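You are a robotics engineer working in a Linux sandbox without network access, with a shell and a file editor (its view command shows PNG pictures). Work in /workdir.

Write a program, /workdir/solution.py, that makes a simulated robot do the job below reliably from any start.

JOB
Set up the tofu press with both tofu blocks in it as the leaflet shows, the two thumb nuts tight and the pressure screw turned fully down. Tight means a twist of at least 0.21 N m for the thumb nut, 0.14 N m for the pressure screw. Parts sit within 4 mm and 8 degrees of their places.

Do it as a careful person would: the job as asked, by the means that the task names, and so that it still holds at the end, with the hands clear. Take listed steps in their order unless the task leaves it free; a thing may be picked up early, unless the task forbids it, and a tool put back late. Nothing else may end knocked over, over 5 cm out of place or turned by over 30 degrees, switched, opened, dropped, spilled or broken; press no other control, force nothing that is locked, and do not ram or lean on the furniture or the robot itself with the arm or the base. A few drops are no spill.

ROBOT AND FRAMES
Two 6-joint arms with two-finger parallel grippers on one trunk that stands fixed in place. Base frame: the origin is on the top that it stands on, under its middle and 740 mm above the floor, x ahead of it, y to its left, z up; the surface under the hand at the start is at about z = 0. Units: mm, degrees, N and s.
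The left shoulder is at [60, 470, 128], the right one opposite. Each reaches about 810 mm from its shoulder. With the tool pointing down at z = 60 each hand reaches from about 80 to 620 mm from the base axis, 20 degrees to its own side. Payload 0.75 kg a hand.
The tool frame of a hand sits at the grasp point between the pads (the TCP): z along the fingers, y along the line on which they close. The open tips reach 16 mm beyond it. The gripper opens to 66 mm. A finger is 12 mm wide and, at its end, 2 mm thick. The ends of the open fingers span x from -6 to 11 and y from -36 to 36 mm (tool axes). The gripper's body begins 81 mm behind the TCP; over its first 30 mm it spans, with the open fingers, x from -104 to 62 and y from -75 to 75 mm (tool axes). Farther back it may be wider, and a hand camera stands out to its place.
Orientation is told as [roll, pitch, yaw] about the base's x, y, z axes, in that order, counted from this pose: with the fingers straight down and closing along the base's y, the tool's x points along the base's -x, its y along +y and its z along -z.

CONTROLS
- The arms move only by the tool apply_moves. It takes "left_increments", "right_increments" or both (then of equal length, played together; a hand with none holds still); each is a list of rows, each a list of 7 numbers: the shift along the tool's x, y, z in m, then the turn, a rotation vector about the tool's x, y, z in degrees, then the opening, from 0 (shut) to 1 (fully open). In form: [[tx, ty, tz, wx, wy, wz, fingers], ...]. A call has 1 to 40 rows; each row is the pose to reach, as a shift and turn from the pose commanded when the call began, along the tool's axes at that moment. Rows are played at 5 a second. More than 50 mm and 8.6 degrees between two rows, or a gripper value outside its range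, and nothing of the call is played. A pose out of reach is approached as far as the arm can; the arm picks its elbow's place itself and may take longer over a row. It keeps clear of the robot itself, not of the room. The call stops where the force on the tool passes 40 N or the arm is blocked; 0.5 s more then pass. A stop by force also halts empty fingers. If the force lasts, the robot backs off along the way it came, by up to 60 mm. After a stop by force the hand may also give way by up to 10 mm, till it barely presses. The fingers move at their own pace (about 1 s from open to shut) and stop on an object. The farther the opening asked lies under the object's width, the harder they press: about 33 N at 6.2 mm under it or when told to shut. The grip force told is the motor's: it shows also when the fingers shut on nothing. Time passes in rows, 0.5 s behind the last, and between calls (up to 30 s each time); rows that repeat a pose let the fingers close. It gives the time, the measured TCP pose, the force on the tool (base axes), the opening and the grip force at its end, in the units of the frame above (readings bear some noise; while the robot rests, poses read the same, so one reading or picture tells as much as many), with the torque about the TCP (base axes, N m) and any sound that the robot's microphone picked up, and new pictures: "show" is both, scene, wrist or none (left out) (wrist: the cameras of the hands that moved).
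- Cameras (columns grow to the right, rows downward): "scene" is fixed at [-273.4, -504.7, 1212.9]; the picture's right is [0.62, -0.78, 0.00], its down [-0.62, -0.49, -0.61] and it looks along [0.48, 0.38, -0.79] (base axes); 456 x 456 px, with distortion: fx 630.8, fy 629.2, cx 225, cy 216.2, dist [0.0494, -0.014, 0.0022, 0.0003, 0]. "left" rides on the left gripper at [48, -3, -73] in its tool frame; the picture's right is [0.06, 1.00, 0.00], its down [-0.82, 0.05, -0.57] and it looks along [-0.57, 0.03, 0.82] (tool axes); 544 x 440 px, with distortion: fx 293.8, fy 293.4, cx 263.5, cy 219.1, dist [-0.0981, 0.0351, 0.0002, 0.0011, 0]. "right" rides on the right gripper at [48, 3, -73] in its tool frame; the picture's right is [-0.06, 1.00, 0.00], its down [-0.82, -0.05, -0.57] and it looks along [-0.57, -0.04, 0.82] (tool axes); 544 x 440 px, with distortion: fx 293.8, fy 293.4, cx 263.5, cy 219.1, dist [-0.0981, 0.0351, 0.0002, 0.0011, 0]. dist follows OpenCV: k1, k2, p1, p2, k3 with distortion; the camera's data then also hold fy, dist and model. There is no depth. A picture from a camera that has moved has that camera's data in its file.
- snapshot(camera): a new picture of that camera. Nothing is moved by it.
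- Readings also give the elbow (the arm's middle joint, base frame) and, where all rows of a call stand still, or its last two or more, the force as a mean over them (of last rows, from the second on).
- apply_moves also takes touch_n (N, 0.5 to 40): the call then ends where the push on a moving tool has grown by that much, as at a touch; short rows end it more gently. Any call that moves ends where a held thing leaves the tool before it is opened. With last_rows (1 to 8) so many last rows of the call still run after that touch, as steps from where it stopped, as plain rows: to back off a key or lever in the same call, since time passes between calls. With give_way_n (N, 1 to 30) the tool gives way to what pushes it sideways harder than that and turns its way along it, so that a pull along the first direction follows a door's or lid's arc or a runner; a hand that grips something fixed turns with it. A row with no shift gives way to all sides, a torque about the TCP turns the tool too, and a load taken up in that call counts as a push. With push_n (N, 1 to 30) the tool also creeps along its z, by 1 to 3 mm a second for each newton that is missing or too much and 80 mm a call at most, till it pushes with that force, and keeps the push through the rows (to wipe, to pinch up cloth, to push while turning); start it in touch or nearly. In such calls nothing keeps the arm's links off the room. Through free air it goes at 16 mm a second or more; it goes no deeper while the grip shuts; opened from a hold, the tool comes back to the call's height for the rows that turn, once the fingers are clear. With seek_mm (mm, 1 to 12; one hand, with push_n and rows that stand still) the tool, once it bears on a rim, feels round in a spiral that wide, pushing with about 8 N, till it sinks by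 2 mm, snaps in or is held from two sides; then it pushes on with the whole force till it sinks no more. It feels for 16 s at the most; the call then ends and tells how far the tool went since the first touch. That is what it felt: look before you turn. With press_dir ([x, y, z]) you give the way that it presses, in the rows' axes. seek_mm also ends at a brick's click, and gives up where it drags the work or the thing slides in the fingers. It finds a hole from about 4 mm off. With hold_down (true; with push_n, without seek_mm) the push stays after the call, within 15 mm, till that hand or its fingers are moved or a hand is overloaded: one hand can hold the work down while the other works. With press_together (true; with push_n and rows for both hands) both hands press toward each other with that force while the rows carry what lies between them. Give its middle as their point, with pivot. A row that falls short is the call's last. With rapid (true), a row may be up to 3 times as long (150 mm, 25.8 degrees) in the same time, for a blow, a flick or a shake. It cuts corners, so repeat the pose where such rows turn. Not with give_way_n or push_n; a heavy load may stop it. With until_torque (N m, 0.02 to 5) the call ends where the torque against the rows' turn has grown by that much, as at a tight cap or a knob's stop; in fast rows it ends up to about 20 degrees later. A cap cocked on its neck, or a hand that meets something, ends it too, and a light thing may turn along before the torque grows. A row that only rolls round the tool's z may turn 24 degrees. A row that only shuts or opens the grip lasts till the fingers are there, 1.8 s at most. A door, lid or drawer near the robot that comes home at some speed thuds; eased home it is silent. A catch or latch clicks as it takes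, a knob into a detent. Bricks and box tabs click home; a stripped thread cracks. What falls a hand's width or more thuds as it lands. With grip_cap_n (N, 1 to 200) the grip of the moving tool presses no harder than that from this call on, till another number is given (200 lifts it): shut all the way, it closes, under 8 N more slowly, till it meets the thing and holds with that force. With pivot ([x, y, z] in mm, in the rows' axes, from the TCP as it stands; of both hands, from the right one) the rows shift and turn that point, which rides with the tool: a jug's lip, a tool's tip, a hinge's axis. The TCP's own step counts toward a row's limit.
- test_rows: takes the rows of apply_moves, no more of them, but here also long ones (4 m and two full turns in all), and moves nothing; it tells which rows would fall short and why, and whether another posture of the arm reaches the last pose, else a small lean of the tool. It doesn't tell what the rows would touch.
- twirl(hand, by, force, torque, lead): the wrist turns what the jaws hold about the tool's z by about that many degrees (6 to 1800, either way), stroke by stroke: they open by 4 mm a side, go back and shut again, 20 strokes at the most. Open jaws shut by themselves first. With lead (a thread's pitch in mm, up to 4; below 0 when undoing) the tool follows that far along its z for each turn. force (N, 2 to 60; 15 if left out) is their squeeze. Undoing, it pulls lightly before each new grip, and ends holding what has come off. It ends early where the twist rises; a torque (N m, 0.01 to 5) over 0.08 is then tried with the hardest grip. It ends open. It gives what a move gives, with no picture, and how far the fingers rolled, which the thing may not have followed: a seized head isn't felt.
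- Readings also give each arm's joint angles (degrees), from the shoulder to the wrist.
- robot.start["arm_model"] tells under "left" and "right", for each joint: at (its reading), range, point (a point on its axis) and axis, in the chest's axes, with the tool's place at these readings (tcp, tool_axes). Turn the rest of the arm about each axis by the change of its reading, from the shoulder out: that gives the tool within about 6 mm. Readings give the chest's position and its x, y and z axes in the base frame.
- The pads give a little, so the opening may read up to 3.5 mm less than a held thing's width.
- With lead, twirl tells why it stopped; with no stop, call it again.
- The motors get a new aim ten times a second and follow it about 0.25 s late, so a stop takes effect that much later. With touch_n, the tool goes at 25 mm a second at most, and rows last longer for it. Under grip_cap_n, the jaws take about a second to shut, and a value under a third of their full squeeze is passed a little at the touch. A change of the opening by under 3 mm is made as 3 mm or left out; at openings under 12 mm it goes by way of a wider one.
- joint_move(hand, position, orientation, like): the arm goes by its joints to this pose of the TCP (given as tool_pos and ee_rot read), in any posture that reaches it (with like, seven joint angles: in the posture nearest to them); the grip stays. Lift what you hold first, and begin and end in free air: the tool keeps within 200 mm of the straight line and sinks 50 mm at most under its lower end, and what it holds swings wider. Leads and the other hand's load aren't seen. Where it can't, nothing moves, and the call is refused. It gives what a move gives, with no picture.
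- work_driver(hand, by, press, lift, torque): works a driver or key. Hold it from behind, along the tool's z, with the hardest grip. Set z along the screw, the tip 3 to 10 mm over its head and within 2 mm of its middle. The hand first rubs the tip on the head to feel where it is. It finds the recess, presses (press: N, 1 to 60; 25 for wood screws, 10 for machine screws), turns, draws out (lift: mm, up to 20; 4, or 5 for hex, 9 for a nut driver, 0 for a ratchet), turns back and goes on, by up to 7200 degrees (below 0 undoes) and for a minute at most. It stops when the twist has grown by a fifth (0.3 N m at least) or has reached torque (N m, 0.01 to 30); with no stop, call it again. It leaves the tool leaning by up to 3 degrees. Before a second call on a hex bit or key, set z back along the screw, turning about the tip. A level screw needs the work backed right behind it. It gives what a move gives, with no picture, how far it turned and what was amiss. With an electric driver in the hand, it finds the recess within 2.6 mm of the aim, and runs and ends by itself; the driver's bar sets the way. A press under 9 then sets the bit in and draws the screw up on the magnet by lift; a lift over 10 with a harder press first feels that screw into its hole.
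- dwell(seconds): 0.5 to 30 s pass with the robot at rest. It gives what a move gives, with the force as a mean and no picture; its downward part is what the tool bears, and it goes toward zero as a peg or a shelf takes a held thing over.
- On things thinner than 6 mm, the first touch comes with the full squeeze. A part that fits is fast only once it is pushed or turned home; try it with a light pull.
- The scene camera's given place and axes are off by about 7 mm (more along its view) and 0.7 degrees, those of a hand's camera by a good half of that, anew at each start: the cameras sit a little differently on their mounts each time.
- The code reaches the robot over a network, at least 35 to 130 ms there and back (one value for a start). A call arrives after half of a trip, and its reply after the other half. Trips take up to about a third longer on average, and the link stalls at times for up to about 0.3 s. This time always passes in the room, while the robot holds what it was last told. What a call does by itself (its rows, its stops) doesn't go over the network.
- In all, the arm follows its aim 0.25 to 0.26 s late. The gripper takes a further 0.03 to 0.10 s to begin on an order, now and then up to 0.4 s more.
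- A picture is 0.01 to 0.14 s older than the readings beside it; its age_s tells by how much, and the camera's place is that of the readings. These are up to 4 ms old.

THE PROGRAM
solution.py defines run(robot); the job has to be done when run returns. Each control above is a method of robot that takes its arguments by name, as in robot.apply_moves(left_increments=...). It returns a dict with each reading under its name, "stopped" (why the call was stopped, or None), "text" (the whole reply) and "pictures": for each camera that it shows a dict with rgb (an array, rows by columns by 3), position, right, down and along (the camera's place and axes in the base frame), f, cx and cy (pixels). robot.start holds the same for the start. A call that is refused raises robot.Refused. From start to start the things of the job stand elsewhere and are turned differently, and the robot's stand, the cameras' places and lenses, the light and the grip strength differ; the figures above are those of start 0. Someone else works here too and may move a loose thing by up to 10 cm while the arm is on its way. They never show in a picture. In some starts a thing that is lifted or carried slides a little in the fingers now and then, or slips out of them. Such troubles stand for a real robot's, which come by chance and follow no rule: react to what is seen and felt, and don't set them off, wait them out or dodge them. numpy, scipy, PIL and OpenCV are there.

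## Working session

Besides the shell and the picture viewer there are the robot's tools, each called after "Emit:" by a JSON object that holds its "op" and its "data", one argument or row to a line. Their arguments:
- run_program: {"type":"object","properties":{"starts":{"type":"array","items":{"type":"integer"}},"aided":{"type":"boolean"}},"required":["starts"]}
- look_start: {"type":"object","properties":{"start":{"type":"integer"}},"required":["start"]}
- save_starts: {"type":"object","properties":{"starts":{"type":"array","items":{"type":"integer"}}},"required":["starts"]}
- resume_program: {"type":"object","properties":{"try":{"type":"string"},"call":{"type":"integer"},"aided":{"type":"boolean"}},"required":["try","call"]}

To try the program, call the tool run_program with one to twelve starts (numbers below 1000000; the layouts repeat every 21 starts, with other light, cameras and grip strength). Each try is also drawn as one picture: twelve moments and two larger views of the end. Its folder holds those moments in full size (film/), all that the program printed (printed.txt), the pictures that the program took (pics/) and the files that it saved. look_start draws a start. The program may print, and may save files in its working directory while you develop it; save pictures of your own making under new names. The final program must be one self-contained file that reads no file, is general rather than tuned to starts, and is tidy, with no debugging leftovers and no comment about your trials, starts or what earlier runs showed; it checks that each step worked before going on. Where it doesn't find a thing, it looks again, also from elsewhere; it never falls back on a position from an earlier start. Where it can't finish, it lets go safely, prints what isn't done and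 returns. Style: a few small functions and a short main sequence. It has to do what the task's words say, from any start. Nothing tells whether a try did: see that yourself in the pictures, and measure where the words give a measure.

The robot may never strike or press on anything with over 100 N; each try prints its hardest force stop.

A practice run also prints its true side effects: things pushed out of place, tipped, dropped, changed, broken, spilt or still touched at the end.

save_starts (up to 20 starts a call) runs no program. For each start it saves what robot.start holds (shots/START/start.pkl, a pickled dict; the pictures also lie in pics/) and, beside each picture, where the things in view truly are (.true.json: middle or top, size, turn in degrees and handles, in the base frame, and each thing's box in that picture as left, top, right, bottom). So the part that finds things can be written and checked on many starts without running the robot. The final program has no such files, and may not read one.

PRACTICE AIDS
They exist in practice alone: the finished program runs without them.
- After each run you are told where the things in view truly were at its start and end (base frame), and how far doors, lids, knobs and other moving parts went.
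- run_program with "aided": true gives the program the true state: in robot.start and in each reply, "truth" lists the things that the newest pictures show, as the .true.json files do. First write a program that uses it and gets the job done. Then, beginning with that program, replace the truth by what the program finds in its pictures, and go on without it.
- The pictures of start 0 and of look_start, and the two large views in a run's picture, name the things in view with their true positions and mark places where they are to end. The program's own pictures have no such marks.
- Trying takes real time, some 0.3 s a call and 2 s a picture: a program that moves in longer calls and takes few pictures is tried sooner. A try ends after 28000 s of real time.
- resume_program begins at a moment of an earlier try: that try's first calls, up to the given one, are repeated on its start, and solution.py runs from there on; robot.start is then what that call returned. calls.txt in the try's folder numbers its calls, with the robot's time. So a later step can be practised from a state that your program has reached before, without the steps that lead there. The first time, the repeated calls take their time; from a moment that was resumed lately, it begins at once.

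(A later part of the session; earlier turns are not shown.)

Emit:
{"op": "run_program", "data": {
  "starts": [1],
  "aided": true
}}

```text
start 1: the program ran to its end; ended at 37 s after 31 calls; force stops 0; side effects: none; picture: runs/018_start1/film.png
truly, at the start (base frame, mm): tofu press base middle [340.0, 75.0, 71.0], turned -12.0 degrees; drip pan middle [263.0, 399.0, 14.0], turned -94.0 degrees; tofu mold middle [366.0, 416.0, 35.0], turned -94.0 degrees; tofu block middle [355.0, 303.0, 24.0], turned 139.0 degrees; tofu block middle [458.0, 341.0, 24.0], turned -94.0 degrees; pressing plate middle [250.0, -147.0, 19.0], turned -78.0 degrees; cross bar middle [326.0, -201.0, 12.0], turned -89.0 degrees; nylon washer middle [423.0, -129.0, 15.0], turned -89.0 degrees; nylon washer middle [424.0, -189.0, 15.0], turned -89.0 degrees; thumb nut middle [377.0, -181.0, 12.0], turned 116.0 degrees; thumb nut middle [275.0, -237.0, 12.0], turned 100.0 degrees; pressure screw middle [386.0, -313.0, 24.0], turned -99.0 degrees; beige prep tray middle [359.0, -200.0, 15.0], turned -89.0 degrees; blue prep tray middle [358.0, 383.0, 6.0], turned -94.0 degrees; tofu press leaflet middle [643.0, 184.0, 133.0], turned -88.0 degrees
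truly, at the end (base frame, mm): tofu press base middle [340.0, 75.0, 71.0], turned -12.0 degrees; drip pan middle [263.0, 399.0, 14.0], turned -94.0 degrees; tofu mold middle [366.0, 416.0, 35.0], turned -94.0 degrees; tofu block middle [355.0, 303.0, 24.0], turned 139.0 degrees; tofu block middle [458.0, 341.0, 24.0], turned -94.0 degrees; pressing plate middle [250.0, -147.0, 19.0], turned -78.0 degrees; cross bar middle [326.0, -201.0, 12.0], turned -89.0 degrees; nylon washer middle [423.0, -129.0, 15.0], turned -89.0 degrees; nylon washer middle [424.0, -189.0, 15.0], turned -89.0 degrees; thumb nut middle [377.0, -181.0, 12.0], turned 116.0 degrees; thumb nut middle [275.0, -237.0, 12.0], turned 100.0 degrees; pressure screw middle [386.0, -313.0, 24.0], turned -99.0 degrees; beige prep tray middle [359.0, -200.0, 15.0], turned -89.0 degrees; blue prep tray middle [358.0, 383.0, 6.0], turned -94.0 degrees; tofu press leaflet middle [643.0, 184.0, 133.0], turned -88.0 degrees
31 ^^
  File "solution.py", line 1084, in play
    def play(s,*a,**k): flush(); return _play(s,*a,**k)
                                        ~~~~~^^^^^^^^^^
  File "solution.py", line 622, in play
    reply = self.note(self.robot.apply_moves(**rows, **options))
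                      ~~~~~~~~~~~~~~~~~~~~~~^^^^^^^^^^^^^^^^^^^
  File "solution.py", line 1051, in g
    s.n+=1; rep=f(**kw); s.truth=rep.get('truth') or s.truth
                ~^^^^^^
           ~~~~~~~~~~~~^^
Refused: row 1 steps farther than a row can; nothing moved
```

```bash
cd /workdir && ls && ls src dev runs && wc -l src/*.py && cat src/a_geometry.py src/b_vision.py
```

```text
__pycache__
dev
pics
runs
shots
solution.py
src
start0
dev:
a1.py
build.sh
c1.py
cal.py
cal1.pkl
cal1.py
cal2.py
cal2_1.0.pkl
cal2_2.2.pkl
cal3.py
cal4.py
cal5.pkl
cal5.py
cal6.py
core0.py
e1.py
e2.py
e3.py
e4.py
ed.py
fing0.py
fing1.py
fk0.py
fric.py
geo.py
geo2.pkl
geo2.py
held.py
hooks.py
m1.png
m2.png
m3.png
mont.py
off.py
p1.py
p2.py
p3.py
p4.py
p5.py
probe_lib.py
sheet.py
sheet0.png
sheet12.png
sheet18.png
sheet6.png
show.sh
stats.pkl
t1.py
t2.py
t3.py
tr.py
viz.py
z1.py
z2.py

runs:
002_start1
003_start0
004_start0
005_start0
005_start2
006_start0
006_start2
007_start0
007_start1
007_start2
007_start3
007_start4
007_start5
007_start6
007_start7
007_start8
007_start9
008_start0
009_start0
010_start0
011_start0
012_start0
013_start0
014_start0
014_start1
014_start2
015_start0
016_start0
016_start1
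017_start0
017_start1
018_start1

src:
a_geometry.py
b_vision.py
c_arm.py
d_skills.py
e_job.py
  199 src/a_geometry.py
  275 src/b_vision.py
  182 src/c_arm.py
  227 src/d_skills.py
  156 src/e_job.py
 1039 total
"""Sets up the tofu press: pan, mold, tofu, plate, bar, washers, nuts, screw.

The wrist cameras match the edges of known shapes; one Kalman filter holds the
poses of the parts together with the errors of the arms. Units: mm, degrees, N.
"""
from collections import namedtuple
from functools import lru_cache
from itertools import product

import cv2
import numpy as np
from numpy.linalg import inv, norm
from scipy.spatial.transform import Rotation

RANDOM = np.random.default_rng(1)
UP = np.array([0, 0, 1.])


# ---------------------------------------------------------------- geometry

def twist(x=0., y=0., z=0., rx=0., ry=0., rz=0.):
    """The pose with this shift and this rotation vector."""
    pose = np.eye(4)
    pose[:3, :3] = cv2.Rodrigues(np.radians([rx, ry, rz], dtype=float))[0]
    pose[:3, 3] = x, y, z
    return pose


def twists(vectors):
    poses = np.tile(np.eye(4), (len(vectors), 1, 1))
    poses[:, :3, :3] = Rotation.from_rotvec(vectors[:, 3:], degrees=True).as_matrix()
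    poses[:, :3, 3] = vectors[:, :3]
    return poses


def between(a, b):
    """Shift and rotation vector that lead from pose a to pose b, in a's axes."""
    step = inv(a) @ b
    return np.r_[step[:3, 3], Rotation.from_matrix(step[:3, :3]).as_rotvec(degrees=True)]


def apply(pose, points):
    return points @ pose[..., :3, :3].swapaxes(-1, -2) + (
        pose[:3, 3] if pose.ndim == 2 else pose[:, None, :3, 3])


def unit(vectors):
    return vectors / np.maximum(norm(vectors, axis=-1, keepdims=True), 1e-9)


def heading(vector):
    return np.degrees(np.arctan2(vector[1], vector[0]))


def tilt(pose):
    return np.degrees(np.arccos(min(pose[2, 2], 1.)))


def rect(length, width, x=0., y=0.):
    return np.array([[-1, -1], [1, -1], [1, 1], [-1, 1]]) * [length / 2, width / 2] + [x, y]


def ring(diameter, x=0., corners=20):
    angles = np.arange(corners) * 2 * np.pi / corners
    return np.c_[np.cos(angles), np.sin(angles)] * diameter / 2 + [x, 0]


Prism = namedtuple('Prism', 'outline low high shine', defaults=[0])
Rim = namedtuple('Rim', 'outline height shine', defaults=[0])
Sight = namedtuple('Sight', 'points tangents doubts spots colour')


def walls(length, width, thick, low, high):
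    ends = [rect(thick, width, x=s * (length - thick) / 2) for s in (1, -1)]
    sides = [rect(length - 2 * thick, thick, y=s * (width - thick) / 2) for s in (1, -1)]
    return [Prism(outline, low, high) for outline in ends + sides]


def sides_of(outline):
    """Start, end and outward normal of each side of an outline."""
    ahead = np.roll(outline, -1, 0)
    return outline, ahead, unit(np.cross(np.c_[ahead - outline, np.zeros(len(outline))], UP))


class Shape:
    """A body of upright prisms with rims drawn on it.

    Shine is 1 for what looks brighter than its surroundings and -1 for what looks darker.
    Rounding grows the prisms by that radius; blur is how far the seen edges stray.
    """

    def __init__(self, prisms, rims=(), colour=None, rounding=0., blur=.12, outlined=True):
        edges, self.solids = [], []
        for outline, low, high, shine in prisms:
            _, ahead, sides = sides_of(outline)
            self.solids.append(np.r_[np.c_[sides, (sides[:, :2] * outline).sum(1)],
                                     [[0, 0, 1, high], [0, 0, -1, -low]]])
            for a, b, side, last in zip(outline, ahead, sides, np.roll(sides, 1, 0)):
                edges += [([*a, high], [*b, high], side, UP, side, shine),
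                          ([*a, low], [*b, low], side, -UP, -UP, min(shine, 0)),
                          ([*a, low], [*a, high], side, last, 0 * UP, min(shine, 0))]
        plain = len(edges)
        edges += [([*a, height], [*b, height], UP, UP, shine * side, 0)
                  for outline, height, shine in rims for a, b, side in zip(*sides_of(outline))]
        starts, ends, first, second, shades, shines = map(np.array, zip(*edges))
        counts = np.ceil(norm(ends - starts, axis=1) / 4).astype(int)
        edge = np.repeat(np.arange(len(edges)), counts)
        along = np.concatenate([(np.arange(n) + .5) / n for n in counts])
        points = starts[edge] + (ends - starts)[edge] * along[:, None]
        touched = sum((points @ s[:, :3].T - s[:, 3]).max(1) < .05 for s in self.solids)
        keep = (touched < 2) & outlined | (edge >= plain)
        self.points, edge = points[keep], edge[keep]
        self.tangents, self.faces = unit(ends - starts)[edge], (first[edge], second[edge])
        self.shades, self.shines = shades[edge], shines[edge]
        self.creased = ((first * second).sum(1)[edge] < .6) & (not rounding) | (edge >= plain)
        self.radius = norm(self.points[:, :2], axis=1).max()
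        outline, _, high, _ = prisms[0]
        spots = np.r_[outline, (outline + np.roll(outline, 1, 0)) / 2][::len(outline) // 4]
        self.spots = np.c_[np.r_[.55 * spots, .8 * spots], np.full(2 * len(spots), high)]
        self.colour, self.rounding, self.blur = colour, rounding, blur

    def hides(self, eye, points):
        hidden = np.zeros(len(points), bool)
        for solid in self.solids:
            slope = (points - eye) @ solid[:, :3].T
            cut = solid[:, 3] + .7 * self.rounding - .15 - solid[:, :3] @ eye
            cut = cut / np.where(slope == 0, 1e-9, slope)
            hidden |= (np.where(slope < 0, cut, 0).max(1, initial=0)
                       < np.where(slope >= 0, cut, 1).min(1, initial=1))
        return hidden

    def distance(self, points):
        return min((points @ s[:, :3].T - s[:, 3]).max(1).min() for s in self.solids) - self.rounding

    def seen_from(self, pose, covers=()):
        """What a camera sees of the body at this pose in it, among other (shape, pose) pairs.

        The tangents run so that the brighter side is the same for all; doubt 1 means either side.
        """
        eye, spots = inv(pose)[:3, 3], self.spots
        a, b = (((eye - self.points) * face).sum(1) > 0 for face in self.faces)
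        across = unit(np.cross(self.points - eye, self.tangents))
        outward = np.sign((across * sum(self.faces)).sum(1))
        darker = np.where(a == b, (across * self.shades).sum(1), outward * self.shines)
        points = self.points + self.rounding * outward[:, None] * across
        index = np.flatnonzero((a != b) | (a & b & self.creased))
        index = index[~self.hides(eye, points[index])]
        for shape, where in covers:
            eye, into = inv(where)[:3, 3], inv(where) @ pose
            index = index[~shape.hides(eye, apply(into, points[index]))]
            spots = spots[~shape.hides(eye, apply(into, spots))]
        tangents = self.tangents * np.where(darker < 0, -1, 1)[:, None]
        return Sight(points[index], tangents[index], np.where(darker, .15, 1)[index], spots, self.colour)


# ---------------------------------------------------------------- the parts

POST, SHOULDER, STUD_TOP, BED = 92., 113., 141., 21.2
PAN_FLOOR, MOLD_FLOOR = 4., 8.

# A colour is the mean and the spread of log green, log red/green and log blue/green.
BASE = Shape(
    [Prism(rect(230, 130), 3, BED, -1)]
    + [prism for s in (1, -1) for prism in (
        Prism(ring(15, s * POST), BED, SHOULDER), Prism(ring(8, s * POST, 14), SHOULDER, STUD_TOP - 1.3),
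        Prism(rect(69, 4.7, y=s * 45.6), BED, BED + 9, 1),
        Prism(rect(4.7, 43, x=s * 67.6), BED, BED + 9, 1))],
    colour=[[4.84, .01, -.03], [.2, .05, .06]])
PAN = Shape([Prism(rect(123, 79), 0, 2)] + walls(127.5, 83.5, 2, 0, 19.3),
            [Rim(rect(125.7, 81.7), 19.6, 1), Rim(rect(123.2, 79.2), 19.6, -1), Rim(rect(120.5, 76), 3.6, 1)],
            colour=[[5.44, .02, -.04], [.25, .04, .05]], blur=.3, outlined=False)
MOLD = Shape(
    [Prism(rect(105, 61), 0, MOLD_FLOOR)] + walls(114, 70, 4.5, 0, 22) + walls(114, 70, 4.5, 22, 62)[:2]
    + [Prism(rect(length, 4.5, x, s * 32.75), 22, 62)
       for s in (1, -1) for x, length in ((0, 28), (45.25, 14.5), (-45.25, 14.5))],
    [Rim(rect(104.8, 60.8), MOLD_FLOOR, 1)], colour=[[4.94, -.2, -.23], [.3, .07, .1]])
PLATE = Shape([Prism(rect(102, 58), 0, 9), Prism(ring(25.5), 9, 30)],
              colour=[[5.22, .17, -.31], [.25, .04, .07]], blur=.25)
BAR = Shape([Prism(rect(216, 32), 0, 16)],
            [Rim(ring(9.4, POST), 16, -1), Rim(ring(9.4, -POST), 16, -1), Rim(ring(20.3), 16),
             Rim(ring(13.2), 16, -1)], colour=[[4.76, .23, -.28], [.25, .08, .13]])
WASHER = Shape([Prism(ring(24), 0, 4, 1)], [Rim(ring(8.8), 4, -1)],
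               colour=[[5.4, .03, -.07], [.25, .04, .06]])
NUT = Shape([Prism(ring(30), 0, 16)], [Rim(ring(8.7), 16, -1)],
            colour=[[5., .21, -.9], [.35, .11, .35]])
SCREW = Shape([Prism(ring(39), -7.5, 7.5, -1), Prism(ring(16), -14.5, -7.5), Prism(ring(9.5), -49, -14.5)],
              colour=[[4.03, .09, -.16], [.35, .09, .11]], blur=.5)
HOLDER = Shape([Prism(rect(48, 48), 0, 26)], [Rim(ring(14), 26, -1)],
               colour=[[4.9, .26, -.58], [.3, .07, .13]], blur=.25)


@lru_cache(None)
def tofu_shape(width):
    return Shape([Prism(rect(43.7, width - 5.3), 2.5, 37.7, 1)],
                 colour=[[5.5, .03, -.1], [.2, .04, .06]], rounding=2.5, blur=.3)


TOFU = tofu_shape(55)
RESTS = {None: twist(z=4), BASE: twist(), WASHER: twist(z=13), SCREW: twist(z=22, ry=82)}

# ---------------------------------------------------------------- pictures

TIP = 16.6
FINGER = np.array([[13.8, 16, -15.4], [7.4, 1.9, 16.6], [7.4, 0, 16.6],
                   [-2.4, -.1, 16.6], [-17.8, 4.2, -25.4]])


class View:
    """One picture of a wrist camera; poses are counted in the camera's axes."""

    def __init__(self, picture):
        self.image = (picture['rgb'].astype(np.float32) / 255) ** 2.2
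        self.logs = np.log(cv2.GaussianBlur(picture['rgb'].astype(np.float32), (0, 0), .8) + 12)
        self.focal = np.array([picture['f'], picture.get('fy', picture['f'])])
        self.centre = np.array([picture['cx'], picture['cy']])
        self.lens = picture['dist']
        self.free = np.pad(np.ones(np.subtract(self.image.shape[:2], 8), np.uint8), 4)
        self.edge_maps = lru_cache(None)(self.edge_maps)

    def pixels(self, points):
        depth = np.maximum(points[..., 2], 1e-3)
        x, y = points[..., 0] / depth, points[..., 1] / depth
        r = np.minimum(x * x + y * y, 4)
        k1, k2, p1, p2, k3 = self.lens
        scale = 1 + r * (k1 + r * (k2 + r * k3)) + 2 * (p1 * y + p2 * x)
        return np.stack([x * scale + p2 * r, y * scale + p1 * r], -1) * self.focal + self.centre

    def cells(self, points):
        pixels = np.clip(self.pixels(points) + .5, 0, np.subtract(self.free.shape[::-1], 1))
        return pixels[..., 1].astype(int), pixels[..., 0].astype(int)

    def mask_fingers(self, mount, opening):
        corners = np.r_[[FINGER[0] + [0, 70, 0]], FINGER, [1.6 * FINGER[4] - .6 * FINGER[3]]]
        outline = np.concatenate([np.linspace(a, b, 6) for a, b in zip(corners, corners[1:])])
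        for side in (1, -1):
            pixels = self.pixels(apply(inv(mount), (outline + [0, opening / 2, 0]) * [1, side, 1]))
            pixels = np.r_[pixels, [[pixels[-1, 0], 2000], [pixels[0, 0], 2000]]].astype(np.int32)
            cv2.fillPoly(self.free, [pixels], 0)
            cv2.polylines(self.free, [pixels], True, 0, 7)

    def edge_maps(self, reach):
        """For sixteen directions, how surely such an edge runs within reach of each pixel."""
        if reach:
            disc = cv2.getStructuringElement(cv2.MORPH_ELLIPSE, (2 * reach + 1,) * 2)
            return np.array([cv2.dilate(one, disc) for one in self.edge_maps(0)])
        mean = self.logs.mean(2, keepdims=True)
        vivid = mean + 2.5 * (self.logs - mean)
        gx, gy = (cv2.Sobel(vivid, -1, *order, scale=1 / 8) for order in ((1, 0), (0, 1)))
        ways = 1j * gx - gy
        doubled, rising = (ways ** 2).mean(2), ways.mean(2)
        sure = self.free / (abs(doubled) + .025 ** 2) / (abs(doubled) + 1e-9)
        turns = np.exp(-1j * np.pi / 8 * np.arange(16)).astype(np.complex64)
        return np.uint8([255 * sure * np.maximum((doubled * turn ** 2).real, 0) ** 2
                         * ((rising * turn).real > 0) for turn in turns])

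    def likeness(self, shape, poses):
        """How well the picture has the shape's colour at each of these poses, 0 to 1."""
        cells = self.cells(apply(poses, shape.spots))
        red, green, blue = np.moveaxis(self.logs[cells], -1, 0)
        off = (np.stack([green, red - green, blue - green], -1) - shape.colour[0]) / shape.colour[1]
        free = self.free[cells]
        return ((free / (1 + (off ** 2).sum(-1) / 6)).sum(1) + .25) / (free.sum(1) + .75)

    def rate(self, sight, poses, reach, samples=150):
        """How well edges and colour fit the sight at each of these poses, 0 to 1."""
        thinned = slice(None, None, len(sight.points) // samples + 1)
        points = apply(poses, sight.points[thinned])
        ahead = sight.tangents[thinned] @ poses[:, :3, :3].swapaxes(1, 2)
        way = ahead[..., :2] * points[..., 2:] - points[..., :2] * ahead[..., 2:]
        bins = np.rint(np.arctan2(way[..., 1], way[..., 0]) * 8 / np.pi).astype(int)
        cells, maps = self.cells(points), self.edge_maps(reach)
        edges = np.maximum(maps[(bins % 16, *cells)], maps[((bins + 8) % 16, *cells)] * sight.doubts[thinned])
        free = self.free[cells]
        count = .85 * free.sum(1) + .15 * free.shape[1] + 1
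        return .7 * (edges * free).sum(1) / 255 / count + .3 * self.likeness(sight, poses)

    def polish(self, shape, pose, spread, covers=()):
        """The best rating and pose near this pose; spread is a covariance of the search."""
        root = np.linalg.cholesky(spread + 1e-6 * np.eye(6)).T
        blur = np.sqrt(np.trace(spread[:3, :3])) * self.focal[0] / norm(pose[:3, 3]) / 3
        best = np.zeros(6)
        for scale in (1, .5, .25, .15, .08):
            steps = best + RANDOM.normal(size=(300, 6)) * scale * (np.arange(300) > 0)[:, None]
            sight = shape.seen_from(pose @ twist(*best @ root), covers)
            ratings = self.rate(sight, pose @ twists(steps @ root), int(min(blur * scale, 6)))
            best = steps[(ratings - .003 * (steps ** 2).sum(1)).argmax()]
        pose = pose @ twist(*best @ root)
        return self.rate(shape.seen_from(pose, covers), pose[None], 1)[0], pose

    def edge_offsets(self, pixels, normals, doubts, reach):
        """Distance along each normal to the nearest clear edge, and that edge's contrast."""
        steps = np.arange(-reach - 1, reach + 1.01, .5)
        line = pixels[:, None] + steps[:, None] * normals[:, None]
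        profile = sum(cv2.remap(self.image, np.float32(line + k * normals[:, None, ::-1] * [1, -1]),
                                None, cv2.INTER_CUBIC, borderMode=cv2.BORDER_REPLICATE)
                      for k in (-1, 0, 1))
        change = profile[:, 2:] - profile[:, :-2]
        slope = norm(change, axis=2) * np.where(change.sum(2) > 0, 1, doubts[:, None] ** 2)
        before, peak, after, steps = slope[:, :-2], slope[:, 1:-1], slope[:, 2:], steps[2:-2]
        contrast = peak / (norm(profile[:, 2:-2], axis=2) + .1) * ((peak >= before) & (peak > after))
        best = (np.sqrt(contrast) * np.exp(-(steps / reach) ** 2)).argmax(1)
        before, peak, after, contrast = (a[np.arange(len(best)), best]
                                         for a in (before, peak, after, contrast))
        fine = (before - after) / np.minimum(before - 2 * peak + after, -1e-9)
        return steps[best] + np.clip(fine, -1, 1) / 4, contrast

    def fit(self, edges, blur, pose, expected, spread, reaches=(4, 3, 3, 3)):
        """Draws edges (points, tangents, doubts) onto those of the picture, starting at pose.

        Gives the pose, the edges' information matrix and gradient there, and the share that fits.
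        """
        (points, tangents, doubts), stiffness = edges, inv(spread)
        noise = np.hypot(.3, blur * self.focal[0] / apply(pose, points)[:, 2])
        for reach in reaches:
            pixels = self.pixels(apply(pose, points))
            normals = unit(self.pixels(apply(pose, points + .1 * tangents)) - pixels)[:, ::-1] * [1, -1]
            offsets, contrast = self.edge_offsets(pixels, normals, doubts, reach)
            moved = self.pixels(apply(pose @ twists(.01 * np.eye(6)), points))
            slopes = ((moved - pixels) * normals).sum(-1).T / .01
            clear = np.minimum(contrast / .08, 1) ** 2
            step, pull = np.zeros(6), stiffness @ between(pose, expected)
            for width in np.linspace(reach / 2, 0, 5):
                weights = clear / (1 + ((offsets - slopes @ step) / (noise + width)) ** 2)
                weighted = slopes.T * weights / noise ** 2 / (1 + weights.sum() / 20)
                step = np.linalg.solve(weighted @ slopes + stiffness, weighted @ offsets + pull)
            pose, offsets = pose @ twist(*step), offsets - slopes @ step
        return pose, weighted @ slopes, weighted @ offsets, np.mean(clear * (abs(offsets) < noise + .7))

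    def find_mount(self, given, opening):
        """The camera's true place on the hand, from the outline of the open fingers."""
        pieces = [(np.linspace(.92 * FINGER[a] + .08 * FINGER[b], FINGER[b], 10), FINGER[b] - FINGER[a])
                  for a, b in ((1, 0), (3, 4))]
        pieces.append((np.linspace(FINGER[2], FINGER[3], 7)[1:-1], FINGER[3] - FINGER[2]))
        points = np.concatenate([line for line, _ in pieces]) + [0, opening / 2, 0]
        tangents = unit(np.concatenate([0 * line + way for line, way in pieces]))
        points, tangents = (np.r_[a, a * [1, -1, 1]] for a in (points, tangents))
        shifts = np.array(list(product(range(-10, 11), range(-10, 11), range(-20, 21, 2))))
        placed = apply(inv(given), points) + shifts[:, None]
        outward = np.cross(placed.mean(0), tangents @ given[:3, :3])
        outward *= np.repeat([1, -1, -1, -1, 1, 1], [10, 10, 5] * 2)[:, None]
        inner, outer = (self.logs.mean(2)[self.cells(placed + s * .8 * unit(outward))] for s in (-1, 1))
        best = shifts[abs(np.clip(outer - inner, -.5, .5).sum(1)).argmax()]
        spread = np.diag(np.repeat([5., .2], 3) ** 2)
        edges = points, tangents, np.ones(len(points))
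        return inv(self.fit(edges, .05, twist(*best) @ inv(given), inv(given), spread, (6, 3, 2))[0])


# ---------------------------------------------------------------- what is known

HELD = (2.5, .5, 2.5, 2, 4, 2)
LYING = {None: (4, 4, 1.5, .3, .3, 5), BASE: (4, 4, .2, .1, .1, 4), SCREW: (3, 3, 2.5, 7, 7, 7)}


class Belief:
    """A Kalman filter over the small errors of the arms and of the parts' poses."""

    def __init__(self):
        self.mean, self.spread, self.parts = np.zeros(0), np.zeros((0, 0)), []

    def add(self, sigmas):
        index = len(self.mean) + np.arange(len(sigmas))
        self.mean, self.spread = np.pad(self.mean, (0, len(index))), np.pad(self.spread, (0, len(index)))
        self.forget(index, sigmas)
        return index

    def forget(self, index, sigmas, keep=0.):
        self.mean[index] *= keep
        self.spread[index] *= keep
        self.spread[:, index] *= keep
        self.spread[index, index] += (1 - keep ** 2) * np.square(sigmas)

    def slopes(self, function, mean, index):
        """A pose as a function of the errors, and its Jacobian."""
        pose, jacobian = function(mean), np.zeros((6, len(mean)))
        for k in index:
            jacobian[:, k] = between(pose, function(mean + .01 * (np.arange(len(mean)) == k))) / .01
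        return pose, jacobian

    def update(self, function, index, measured, information, gradient):
        mean = self.mean
        for _ in range(3):
            pose, jacobian = self.slopes(function, mean, index)
            gain = self.spread @ jacobian.T @ inv(np.eye(6) + information @ jacobian @ self.spread @ jacobian.T)
            off = between(measured, pose) + jacobian @ (self.mean - mean)
            mean = self.mean + gain @ (gradient - information @ off)
        spread = self.spread - gain @ information @ jacobian @ self.spread
        self.mean, self.spread = mean, (spread + spread.T) / 2


class Part:
    """A thing of the job, lying somewhere or held by an arm."""

    def __init__(self, belief, name, shape):
        self.belief, self.name, self.shape = belief, name, shape
        self.index, self.anchor, self.holder = belief.add(np.ones(6)), None, None
        belief.parts.append(self)

    def put(self, anchor, sigmas=None, holder=None, slack=None):
        """Takes anchor as the pose, in the holder's tool frame or else in the base frame."""
        self.anchor, self.holder = anchor, holder
        self.pivot = twist(z=TIP - 4) if holder else twist(*anchor[:3, 3])
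        self.slack = np.array(slack or (HELD if holder else LYING.get(self.shape, LYING[None])), float)
        self.belief.forget(self.index, self.slack if sigmas is None else sigmas)

    def local(self, mean=None):
        errors = (self.belief.mean if mean is None else mean)[self.index]
        return self.pivot @ twist(*errors) @ inv(self.pivot) @ self.anchor

    def look(self):
        return tofu_shape(round(self.holder.opening)) if self.holder and self.shape is TOFU else self.shape

    def pose(self, mean=None):
        return self.holder.tcp(mean) @ self.local(mean) if self.holder else self.local(mean)


def observe(arm, view, part):
    """Corrects the belief by the part's edges; false if the part isn't about where it was."""
    belief, index = arm.belief, np.r_[arm.index, part.index]
    shape = part.look()

    def relative(mean):
        return inv(arm.camera(mean)) @ part.pose(mean)

    expected, jacobian = belief.slopes(relative, belief.mean, index)
    spread = jacobian @ belief.spread @ jacobian.T + 1e-4 * np.eye(6)
    slack = 4 * jacobian[:, part.index] * part.slack ** 2 @ jacobian[:, part.index].T
    covers = [(other.look(), inv(arm.camera()) @ other.pose()) for other in belief.parts
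              if other.anchor is not None and other is not part]
    rating, pose = view.polish(shape, expected, 2 * spread, covers)
    wider, shifted = view.polish(shape, expected, 2 * spread + slack, covers)
    moved = wider > rating + .05 + 2 / (len(shape.seen_from(pose, covers).points) + 1)
    if moved:
        rating, pose, spread = wider, shifted, spread + slack
    sight = shape.seen_from(pose, covers)
    shown = view.free[view.cells(apply(pose, sight.points))] > 0
    if shown.sum() < 10:
        return False
    edges = [values[shown] for values in sight[:3]]
    pose, information, gradient, share = view.fit(edges, shape.blur, pose, expected, spread)
    part.quality = (moved, rating, wider, view.likeness(sight, pose[None])[0], share, shown.sum())
    if share < .5 or rating < .5:
        return False
    belief.spread[part.index, part.index] += 4 * moved * part.slack ** 2
    belief.update(relative, index, pose, information, gradient)
    return True


def search(arm, view, shape, middle, size, allowed):
    """The best rating and pose of a resting shape within size of middle, where allowed."""
    into, rest = inv(arm.camera()), RESTS.get(shape, RESTS[None])
    step = max(2.5, shape.radius / 9)
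    grid = np.array(list(product(np.arange(-size, size, step), repeat=2))) + middle[:2]
    near = into @ twists(np.c_[grid, np.zeros((len(grid), 4))]) @ rest
    grid = grid[allowed(grid) & (view.likeness(shape, near) > .22)]
    turns = {WASHER: [0], NUT: [0], SCREW: range(0, 360, 12)}.get(shape, range(0, 180, 6))
    reach = int(step * view.focal[0] / norm(apply(into, np.r_[middle[:2], 0])) * .6 + .5)
    seeds = []
    for turn in turns:
        poses = np.tile(twist(rz=turn) @ rest, (len(grid), 1, 1))
        poses[:, :2, 3] += grid
        poses = into @ poses
        poses = poses[view.likeness(shape, poses) > .3]
        if len(poses):
            ratings = view.rate(shape.seen_from(poses[len(poses) // 2]), poses, min(reach, 8), 60)
            seeds += [(ratings[k], poses[k]) for k in np.argsort(-ratings)[:200 // len(turns)]]
    picks = []
    for _, pose in sorted(seeds, key=lambda seed: -seed[0]):
        if all(norm(between(pose, other)) > 4 * step for other in picks) and len(picks) < 8:
            picks.append(pose)
    spread = np.diag(np.square(LYING.get(shape, LYING[None]))) * (step / 5) ** 2
    rating, pose = max((view.polish(shape, pose, spread) for pose in picks),
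                       key=lambda found: found[0], default=(0, np.eye(4)))
    return rating, inv(into) @ pose
```

```bash
cd /workdir && cat src/c_arm.py src/d_skills.py
```

```text
# ---------------------------------------------------------------- the arms

DOWN = twist(ry=180)
LINKS = np.array([[0, 0, 0], [0, 0, 0], [59.55, 0, 300], [0, 0, 200], [0, 0, 100], [0, 0, 104.7]])
AXES = np.eye(3)[[2, 1, 1, 2, 1, 2]]
WRIST, FULL = 199.75, 66.
MASSES = ((1, [10, 0, 200], .8), (2, [0, 0, 130], .32), (3, [0, 0, 60], .41),
          (4, [0, 0, 40], .12), (5, [-22, 0, 10], .65))
LIMITS = np.array([[-170, -100, 8, -165, 12, -168], [170, 66, 172, 165, 122, 168]])
GIVE = np.array([.49, .16, .25, .5, .3, 1.])
FRICTION = np.array([.22, .58, .34, .06, .06, .27])
STILL = np.array([.015, .02, .025, .05, .04, .08])
STRAY = np.array([.8, .8, 1., .15, .15, .15])


class Failed(Exception):
    """A step didn't work out."""


def pose_of(position, axes):
    pose = np.eye(4)
    pose[:3, :3], pose[:3, 3] = Rotation.from_matrix(axes).as_matrix(), position
    return pose


class Arm:
    """One arm: its kinematics with the errors learnt so far, its motion and its camera."""

    def __init__(self, robot, side, belief):
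        self.robot, self.side, self.belief = robot, side, belief
        self.shoulder = np.array([60., 470. if side == 'left' else -470., 128.])
        self.bias = belief.add([.5, .6, .7, 1.5, 1.5, 3, 1, 1, 2])
        self.stray = belief.add(STRAY)
        self.seat = belief.add([.3, .15, .3, .25, .25, .25])
        self.index = np.r_[self.bias, self.stray, self.seat]
        self.read(robot.start)
        picture = robot.start['pictures'][side]
        self.given = inv(self.chain(self.joints)[-1]) @ self.place_of(picture)
        self.mount = View(picture).find_mount(self.given, self.opening)
        self.looked, self.ways, self.held = self.tcp(), np.zeros(6), None
        self.command, self.grip = self.lead(self.joints), FULL

    @staticmethod
    def place_of(picture):
        return pose_of(picture['position'], np.c_[picture['right'], picture['down'], picture['along']])

    def chain(self, joints):
        frames = [twist(*self.shoulder)]
        for link, axis, angle in zip(LINKS, AXES, joints):
            frames.append(frames[-1] @ twist(*link, *axis * angle))
        return frames[1:] + [frames[-1] @ twist(z=WRIST - LINKS[5, 2])]

    def solve(self, pose):
        """Joint angles of a pose of the tool."""
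        wrist = pose[:3, 3] - WRIST * pose[:3, 2] - self.shoulder
        span, upper, lower = norm(wrist), norm(LINKS[2]), 300.
        slope = np.arccos(wrist[2] / span)
        lift, drop = (np.arccos(np.clip((a * a + span * span - b * b) / (2 * a * span), -1, 1))
                      for a, b in ((upper, lower), (lower, upper)))
        waist, shoulder = np.arctan2(wrist[1], wrist[0]), slope - lift - np.arcsin(LINKS[2, 0] / upper)
        forearm = Rotation.from_euler('ZY', [waist, slope + drop])
        rolls = (forearm.inv() * Rotation.from_matrix(pose[:3, :3])).as_euler('ZYZ')
        return np.degrees([waist, shoulder, slope + drop - shoulder, *rolls])

    def tcp(self, mean=None):
        """Where the tool truly is."""
        mean = self.belief.mean if mean is None else mean
        pose = self.chain(self.joints + mean[self.bias[:6]])[-1]
        pose[:3, :3] = twist(*mean[self.stray])[:3, :3] @ pose[:3, :3]
        pose[:3, 3] += mean[self.bias[6:]] + mean[self.stray[:3]]
        return pose

    def camera(self, mean=None):
        mean = self.belief.mean if mean is None else mean
        return self.tcp(mean) @ twist(z=TIP) @ twist(*mean[self.seat]) @ twist(z=-TIP) @ self.mount

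    def read(self, reply):
        axes = Rotation.from_euler('xyz', reply[self.side + '_ee_rot'], degrees=True).as_matrix()
        self.joints = self.solve(pose_of(reply[self.side + '_tool_pos'], axes @ DOWN[:3, :3]))
        self.opening = reply[self.side + '_opening']

    def look(self):
        picture = self.robot.snapshot(camera=self.side)['pictures'][self.side]
        self.joints = self.solve(self.place_of(picture) @ inv(self.given))
        way = norm(between(self.looked, self.tcp()))
        self.belief.forget(self.stray, STRAY, .98 * np.exp(-way / 500))
        self.looked = self.tcp()
        view = View(picture)
        view.mask_fingers(self.mount, self.opening)
        return view

    def aim(self, goal):
        """The joint readings at which the tool is truly at goal."""
        mean, goal = self.belief.mean, goal.copy()
        goal[:3, 3] -= mean[self.bias[6:]] + mean[self.stray[:3]]
        goal[:3, :3] = twist(*mean[self.stray])[:3, :3].T @ goal[:3, :3]
        return self.solve(goal) - mean[self.bias[:6]]

    def reaches(self, goal, span=592):
        joints = self.aim(goal)
        return (norm(goal[:3, 3] - WRIST * goal[:3, 2] - self.shoulder) < span
                and (LIMITS[0] < joints).all() and (joints < LIMITS[1]).all())

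    def lead(self, joints, push=0.):
        """The command that holds these joint angles against weight and friction, pressing down by push."""
        frames, torque = self.chain(joints), np.zeros(6)
        loads = [(k, apply(frames[k], np.array(at, float)), 9.81 * mass) for k, at, mass in MASSES]
        for last, point, weight in loads + [(5, frames[-1][:3, 3], -push)]:
            for k, frame in enumerate(frames[:last + 1]):
                torque[k] += np.cross(point - frame[:3, 3], [0, 0, weight / 1000]) @ frame[:3, :3] @ AXES[k]
        return joints + GIVE * torque + FRICTION * self.ways

    def line(self, start, end, step):
        """Joint angles along a straight line of the tool that starts and ends gently."""
        a, b = self.chain(start)[-1], self.chain(end)[-1]
        turns = [self.chain(start + (end - start) * s)[-1] for s in np.linspace(0, 1, 7)]
        turn = max(norm(between(one, two)[3:]) for one, two in zip(turns, turns[1:])) * 6
        rows = int(1 + 1.5 * max(norm(between(a, b)[:3]) / step, turn / 7))
        path = []
        for s in np.linspace(0, 1, rows + 1)[1:]:
            s = s * s * (3 - 2 * s)
            pose = self.chain(start + (end - start) * s)[-1]
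            pose[:3, 3] = a[:3, 3] + (b - a)[:3, 3] * s
            path.append(self.solve(pose))
        return path

    def note(self, reply):
        self.read(reply)
        if reply['stopped']:
            self.command = self.lead(self.joints)
        return reply

    def rows(self, commands):
        origin = self.chain(self.command)[-1]
        steps = [between(origin, self.chain(row)[-1]) / [1000, 1000, 1000, 1, 1, 1] for row in commands]
        return {self.side + '_increments': [[*map(float, step), self.grip / FULL] for step in steps]}

    def allows(self, goal):
        """Asks the robot whether the arm comes down to goal without meeting its own body."""
        path = [*np.linspace(self.joints, self.aim(twist(z=120) @ goal), 5)[2:], self.aim(goal)]
        return 'fall short' not in self.robot.test_rows(**self.rows(map(self.lead, path)))['text']

    def play(self, commands, **options):
        for first in range(0, len(commands), 40):
            batch = commands[first:first + 40]
            rows, self.command = self.rows(batch), batch[-1]
            reply = self.note(self.robot.apply_moves(**rows, **options))
            if reply['stopped'] and not options:
                raise Failed(f'the {self.side} arm was stopped: {reply["stopped"]}')
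        return reply

    def move(self, *goals, step=40., free=True, push=0., extra=0.):
        """Moves through the goals; free says that the tool touches nothing as it starts."""
        if free:
            self.command = self.lead(self.joints)
        path, commands = [self.joints], []
        for goal in goals:
            path += self.line(path[-1], self.aim(goal), step)
        last = self.joints
        for joints in path[1:]:
            moves = abs(joints - last) > STILL
            self.ways, last = np.where(moves, np.sign(joints - last), self.ways), np.where(moves, joints, last)
            commands.append(self.lead(last, push) + extra)
        return self.play(commands + commands[-1:])

    def settle(self, goal, within=.5, depth=3.):
        """Homes in on goal; the last millimetres go by the wrist, whose joints stick least."""
        for _ in range(10):
            x, y, z, *lean, roll = between(self.tcp(), goal)
            if abs(z) > depth or np.hypot(x, y) > 2.5 or norm(lean) > .8:
                self.move(goal, step=20)
            elif np.hypot(x, y) > within or abs(roll) > max(within, .3):
                swing = twist(0, 0, -WRIST, *np.degrees([-y, x]) / WRIST, roll) @ twist(z=WRIST)
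                self.move(self.tcp() @ swing)
            else:
                return

    def fingers(self, opening, **options):
        self.grip = float(np.clip(opening, 0, FULL))
        return self.play([self.command] * 2, **options)


# ---------------------------------------------------------------- getting about and looking

def hand_points(opening):
    """Points on the fingers and on the hand's body, in the tool frame."""
    sections = np.array([[-2.4, 7.4, 2.5, TIP], [-14, 14, 16, -15], [-22, 18, 28, -50]])
    cuts = np.concatenate([np.linspace(a, b, 6) for a, b in zip(sections, sections[1:])])
    fingers = [[x, side * (opening / 2 + y), z] for *xs, thick, z in cuts
               for x in (*xs, np.mean(xs)) for y in (0, thick) for side in (1, -1)]
    body = [*product(np.linspace(-104, 62, 12), (-22, 0, 22), (-81, -115)),
            *product((-30, 0, 30), np.linspace(-75, 75, 11), (-81, -115)),
            *product((-40, 40), (-40, 40), (-150, -200, -250))]
    return np.array(fingers + body)


def clearance(arm, tool, opening, skip=()):
    """Room between the hand at this pose, with what it holds, and all that is known."""
    points = apply(tool, hand_points(opening))
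    room = [np.hypot(points[:, 0], points[:, 1]).min() - 20, points[-150:, 2].min() - 15]
    if arm.held:
        points = np.r_[points, apply(tool @ arm.held.local(), arm.held.shape.points)]
    for part in arm.belief.parts:
        if part.anchor is not None and part.holder is None and part not in skip:
            room.append(part.shape.distance(apply(inv(part.pose()), points)))
    return min(room)


def raised(pose, height):
    return twist(z=max(height - pose[2, 3], 0)) @ pose


def travel(arm, goal, lowest=110.):
    """Goes to goal, passing over whatever stands in between."""
    start, step = arm.tcp(), 25. if arm.held else 45.
    if norm((goal - start)[:2, 3]) < 30 and norm(between(start, goal)[3:]) < 20:
        return arm.move(goal, step=step)
    for height in np.arange(lowest, 280, 20):
        up, over = raised(start, height), raised(goal, height)
        path = arm.line(arm.aim(up), arm.aim(over), 45)
        if all(clearance(arm, arm.chain(joints)[-1], arm.opening) > 16 for joints in path[1:-1]):
            break
    arm.move(up, over, goal, step=step)


def viewpoint(arm, spot, height, roll=0.):
    """A pose from which the camera sees the spot, leaning no more than the reach demands."""
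    way = heading(np.subtract(spot, arm.shoulder[:2]))
    for lean in range(0, 61, 6):
        pose = (twist(*spot, rz=way) @ twist(ry=-lean) @ twist(z=height, rz=roll)
                @ DOWN @ twist(x=.17 * height))
        if arm.reaches(pose, 560):
            break
    return pose


def see(arm, *parts):
    """Takes a picture; tells for each part if it is about where it was thought to be."""
    view = arm.look()
    return [part.anchor is not None and observe(arm, view, part) for part in parts]


def spot(arm, view, part, middle, least):
    """Searches a picture for a part whose place isn't known."""
    def allowed(grid):
        free = norm(grid, axis=1) > 70
        for other in arm.belief.parts:
            if other.anchor is not None and other.holder is None:
                free &= norm(grid - other.pose()[:2, 3], axis=1) > 20
        return free

    rating, pose = search(arm, view, part.shape, np.array(middle), 260, allowed)
    if rating > least:
        part.put(pose)
        if not observe(arm, view, part):
            part.anchor = None


def survey(arm, parts, places):
    """Looks from one place after another until all parts are found."""
    for least, roll, height in ((.72, 0, 260), (.68, 60, 200), (.62, -60, 230)):
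        for middle in places:
            if all(part.anchor is not None for part in parts):
                return
            travel(arm, viewpoint(arm, middle, height, roll), 200)
            view = arm.look()
            for part in sorted(parts, key=lambda part: part.anchor is None):
                if part.anchor is None:
                    spot(arm, view, part, middle, least)
                else:
                    observe(arm, view, part)


def locate(arm, parts, places):
    survey(arm, parts, places)
    if parts[0].anchor is None:
        raise Failed(f'the {parts[0].name} is nowhere to be seen')


def park(arm):
    travel(arm, twist(260, .9 * arm.shoulder[1], 260) @ DOWN, 200)


# ---------------------------------------------------------------- taking and placing

def from_above(depth, x=0., sides=(0,), turns=(0, 180)):
    """Grasps with the fingertips at this height of the part."""
    return [twist(rz=turn) @ twist(x, side, depth + TIP) @ DOWN for turn in turns for side in sides]


ROUND = range(0, 360, 15)
# For each shape: the grasps, the width between the pads, the opening around it, the squeeze.
GRASPS = {
    PAN: (from_above(10.5, -25, (40.5, -40.5)), 2, 18, 200),
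    MOLD: (from_above(48, 0, (32.75, -32.75)), 4.5, 20, 200),
    TOFU: (from_above(29, 1), 48, 66, 4.5),
    PLATE: (from_above(16, 2, turns=(90, 270)), 25.5, 40, 200),
    BAR: (from_above(7), 32, 45, 200),
    WASHER: (from_above(-1.5, 2, turns=(-12, 0, 12, 168, 180, 192)), 24, 36, 200),
    NUT: (from_above(7.5, 1, turns=ROUND), 30, 42, 200),
    SCREW: (from_above(-5.5, 1, turns=ROUND), 39, 52, 200)}


def best_of(arm, options, tool_of, opening, skip, penalty=lambda option: 0):
    """The option whose tool pose has room around it and needs little rolling of the wrist."""
    def merit(option):
        tool = tool_of(option)
        joints, outreach = arm.aim(tool), apply(tool, hand_points(opening))[:, 0].max()
        return (min(clearance(arm, tool, opening, skip), 8) - abs(joints[5]) / 90
                - abs(joints[3]) / 90 - max(outreach - 520, 0) / 30 - penalty(option))

    options = [option for option in options if arm.reaches(tool_of(option), 600)]
    for option in sorted(options, key=merit, reverse=True):
        if arm.allows(tool_of(option) @ twist(z=4)):
            return option
    raise Failed(f'the {arm.side} arm has no way to reach there')


def grips(arm, part):
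    return abs(arm.opening - GRASPS[part.shape][1] + .5) < {TOFU: 8, PAN: 1.2}.get(part.shape, 3)


def take(arm, part, grasps=None):
    usual, width, opening, squeeze = GRASPS[part.shape]
    grasp = best_of(arm, grasps or usual, lambda grasp: part.pose() @ grasp, opening, [part])
    others = [other for other in arm.belief.parts if other is not part and other.anchor is not None
              and norm((other.pose() - part.pose())[:2, 3]) < 110]
    arm.grip = FULL
    for back in (60, 24):
        travel(arm, part.pose() @ grasp @ twist(z=-back))
        if not see(arm, part, *others)[0]:
            part.anchor = None
            raise Failed(f'the {part.name} is no longer there')
    goal = part.pose() @ grasp
    arm.grip = opening
    arm.settle(goal @ twist(z=-18), 1, 3)
    arm.settle(goal, .8)
    if norm(between(arm.tcp(), goal)[:3]) > 4:
        raise Failed(f'the fingers could not get round the {part.name}')
    arm.fingers(0, grip_cap_n=squeeze)
    arm.fingers(0)
    if not grips(arm, part):
        raise Failed(f'the fingers shut to {arm.opening:.0f} mm on the {part.name}')
    x, _, z, _, pitch, _ = between(arm.tcp(), goal)
    part.put(twist(x, 0, z, ry=pitch) @ inv(grasp), (.5, .3, .4, 1.5, 2, 1), arm)
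    arm.held = part
    arm.move(twist(z=40) @ arm.tcp(), step=15)
    check_held(arm)


def check_held(arm, *others):
    if not see(arm, *others, arm.held)[-1]:
        raise Failed(f'the {arm.held.name} is not seen in the fingers')


def release(arm):
    part, arm.held = arm.held, None
    part.put(part.pose())
    arm.fingers(max(GRASPS[part.shape][1] + 10, 16))
    arm.fingers(arm.grip)


def insert(arm, targets, seats, entry, final):
    """Lowers the held part to final above its seat; at entry above it, it meets the rim."""
    part = arm.held

    def goal(height, chosen=None):
        return twist(z=height) @ targets[-1].pose() @ (seat if chosen is None else chosen) @ inv(part.local())

    def height():
        return (arm.tcp() - goal(0))[2, 3]

    seat = best_of(arm, seats, lambda seat: goal(entry + 10, seat), arm.opening, [])
    for above in (30, 8):
        travel(arm, goal(entry + above))
        check_held(arm, *targets)
    for attempt in range(4):
        arm.settle(goal(entry + 3.5), .3)
        start = arm.tcp()
        arm.move(twist(z=-9) @ start, step=3)
        print('entered', round(height() - entry, 1), (arm.tcp() - goal(0))[:2, 3])
        if height() < entry - 2:
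            break
        arm.move(goal(entry + 8), free=False)
        check_held(arm, *targets)
    else:
        raise Failed(f'the {part.name} does not go in')
    if entry - final > 12:
        arm.move(twist(z=final + 6 - height()) @ arm.tcp(), step=6)
        arm.settle(goal(final + 5), 1)
    arm.move(twist(z=final - height()) @ arm.tcp(), step=4, free=False)
    print('lowered', round(height() - final, 1), (arm.tcp() - goal(0))[:2, 3])
    return seat


def confirm(arm, part, targets, seat):
    """Backs off and looks whether the part sits on its seat."""
    arm.move(twist(z=45) @ arm.tcp(), step=20, free=False)
    part.put(targets[-1].pose() @ seat, (1.5, 1.5, .5, .3, .3, 1.5), slack=(3, 3, 3, 3, 3, 3))
    arm.fingers(FULL)
    seen = see(arm, *targets, part)[-1]
    off = between(targets[-1].pose() @ seat, part.pose())
    print(part.name, 'off', off)
    if not seen:
        part.anchor = None
    if not seen or norm(off[:3]) > 3.5 or norm(off[3:5]) > 3:
        raise Failed(f'the {part.name} does not sit right')
```

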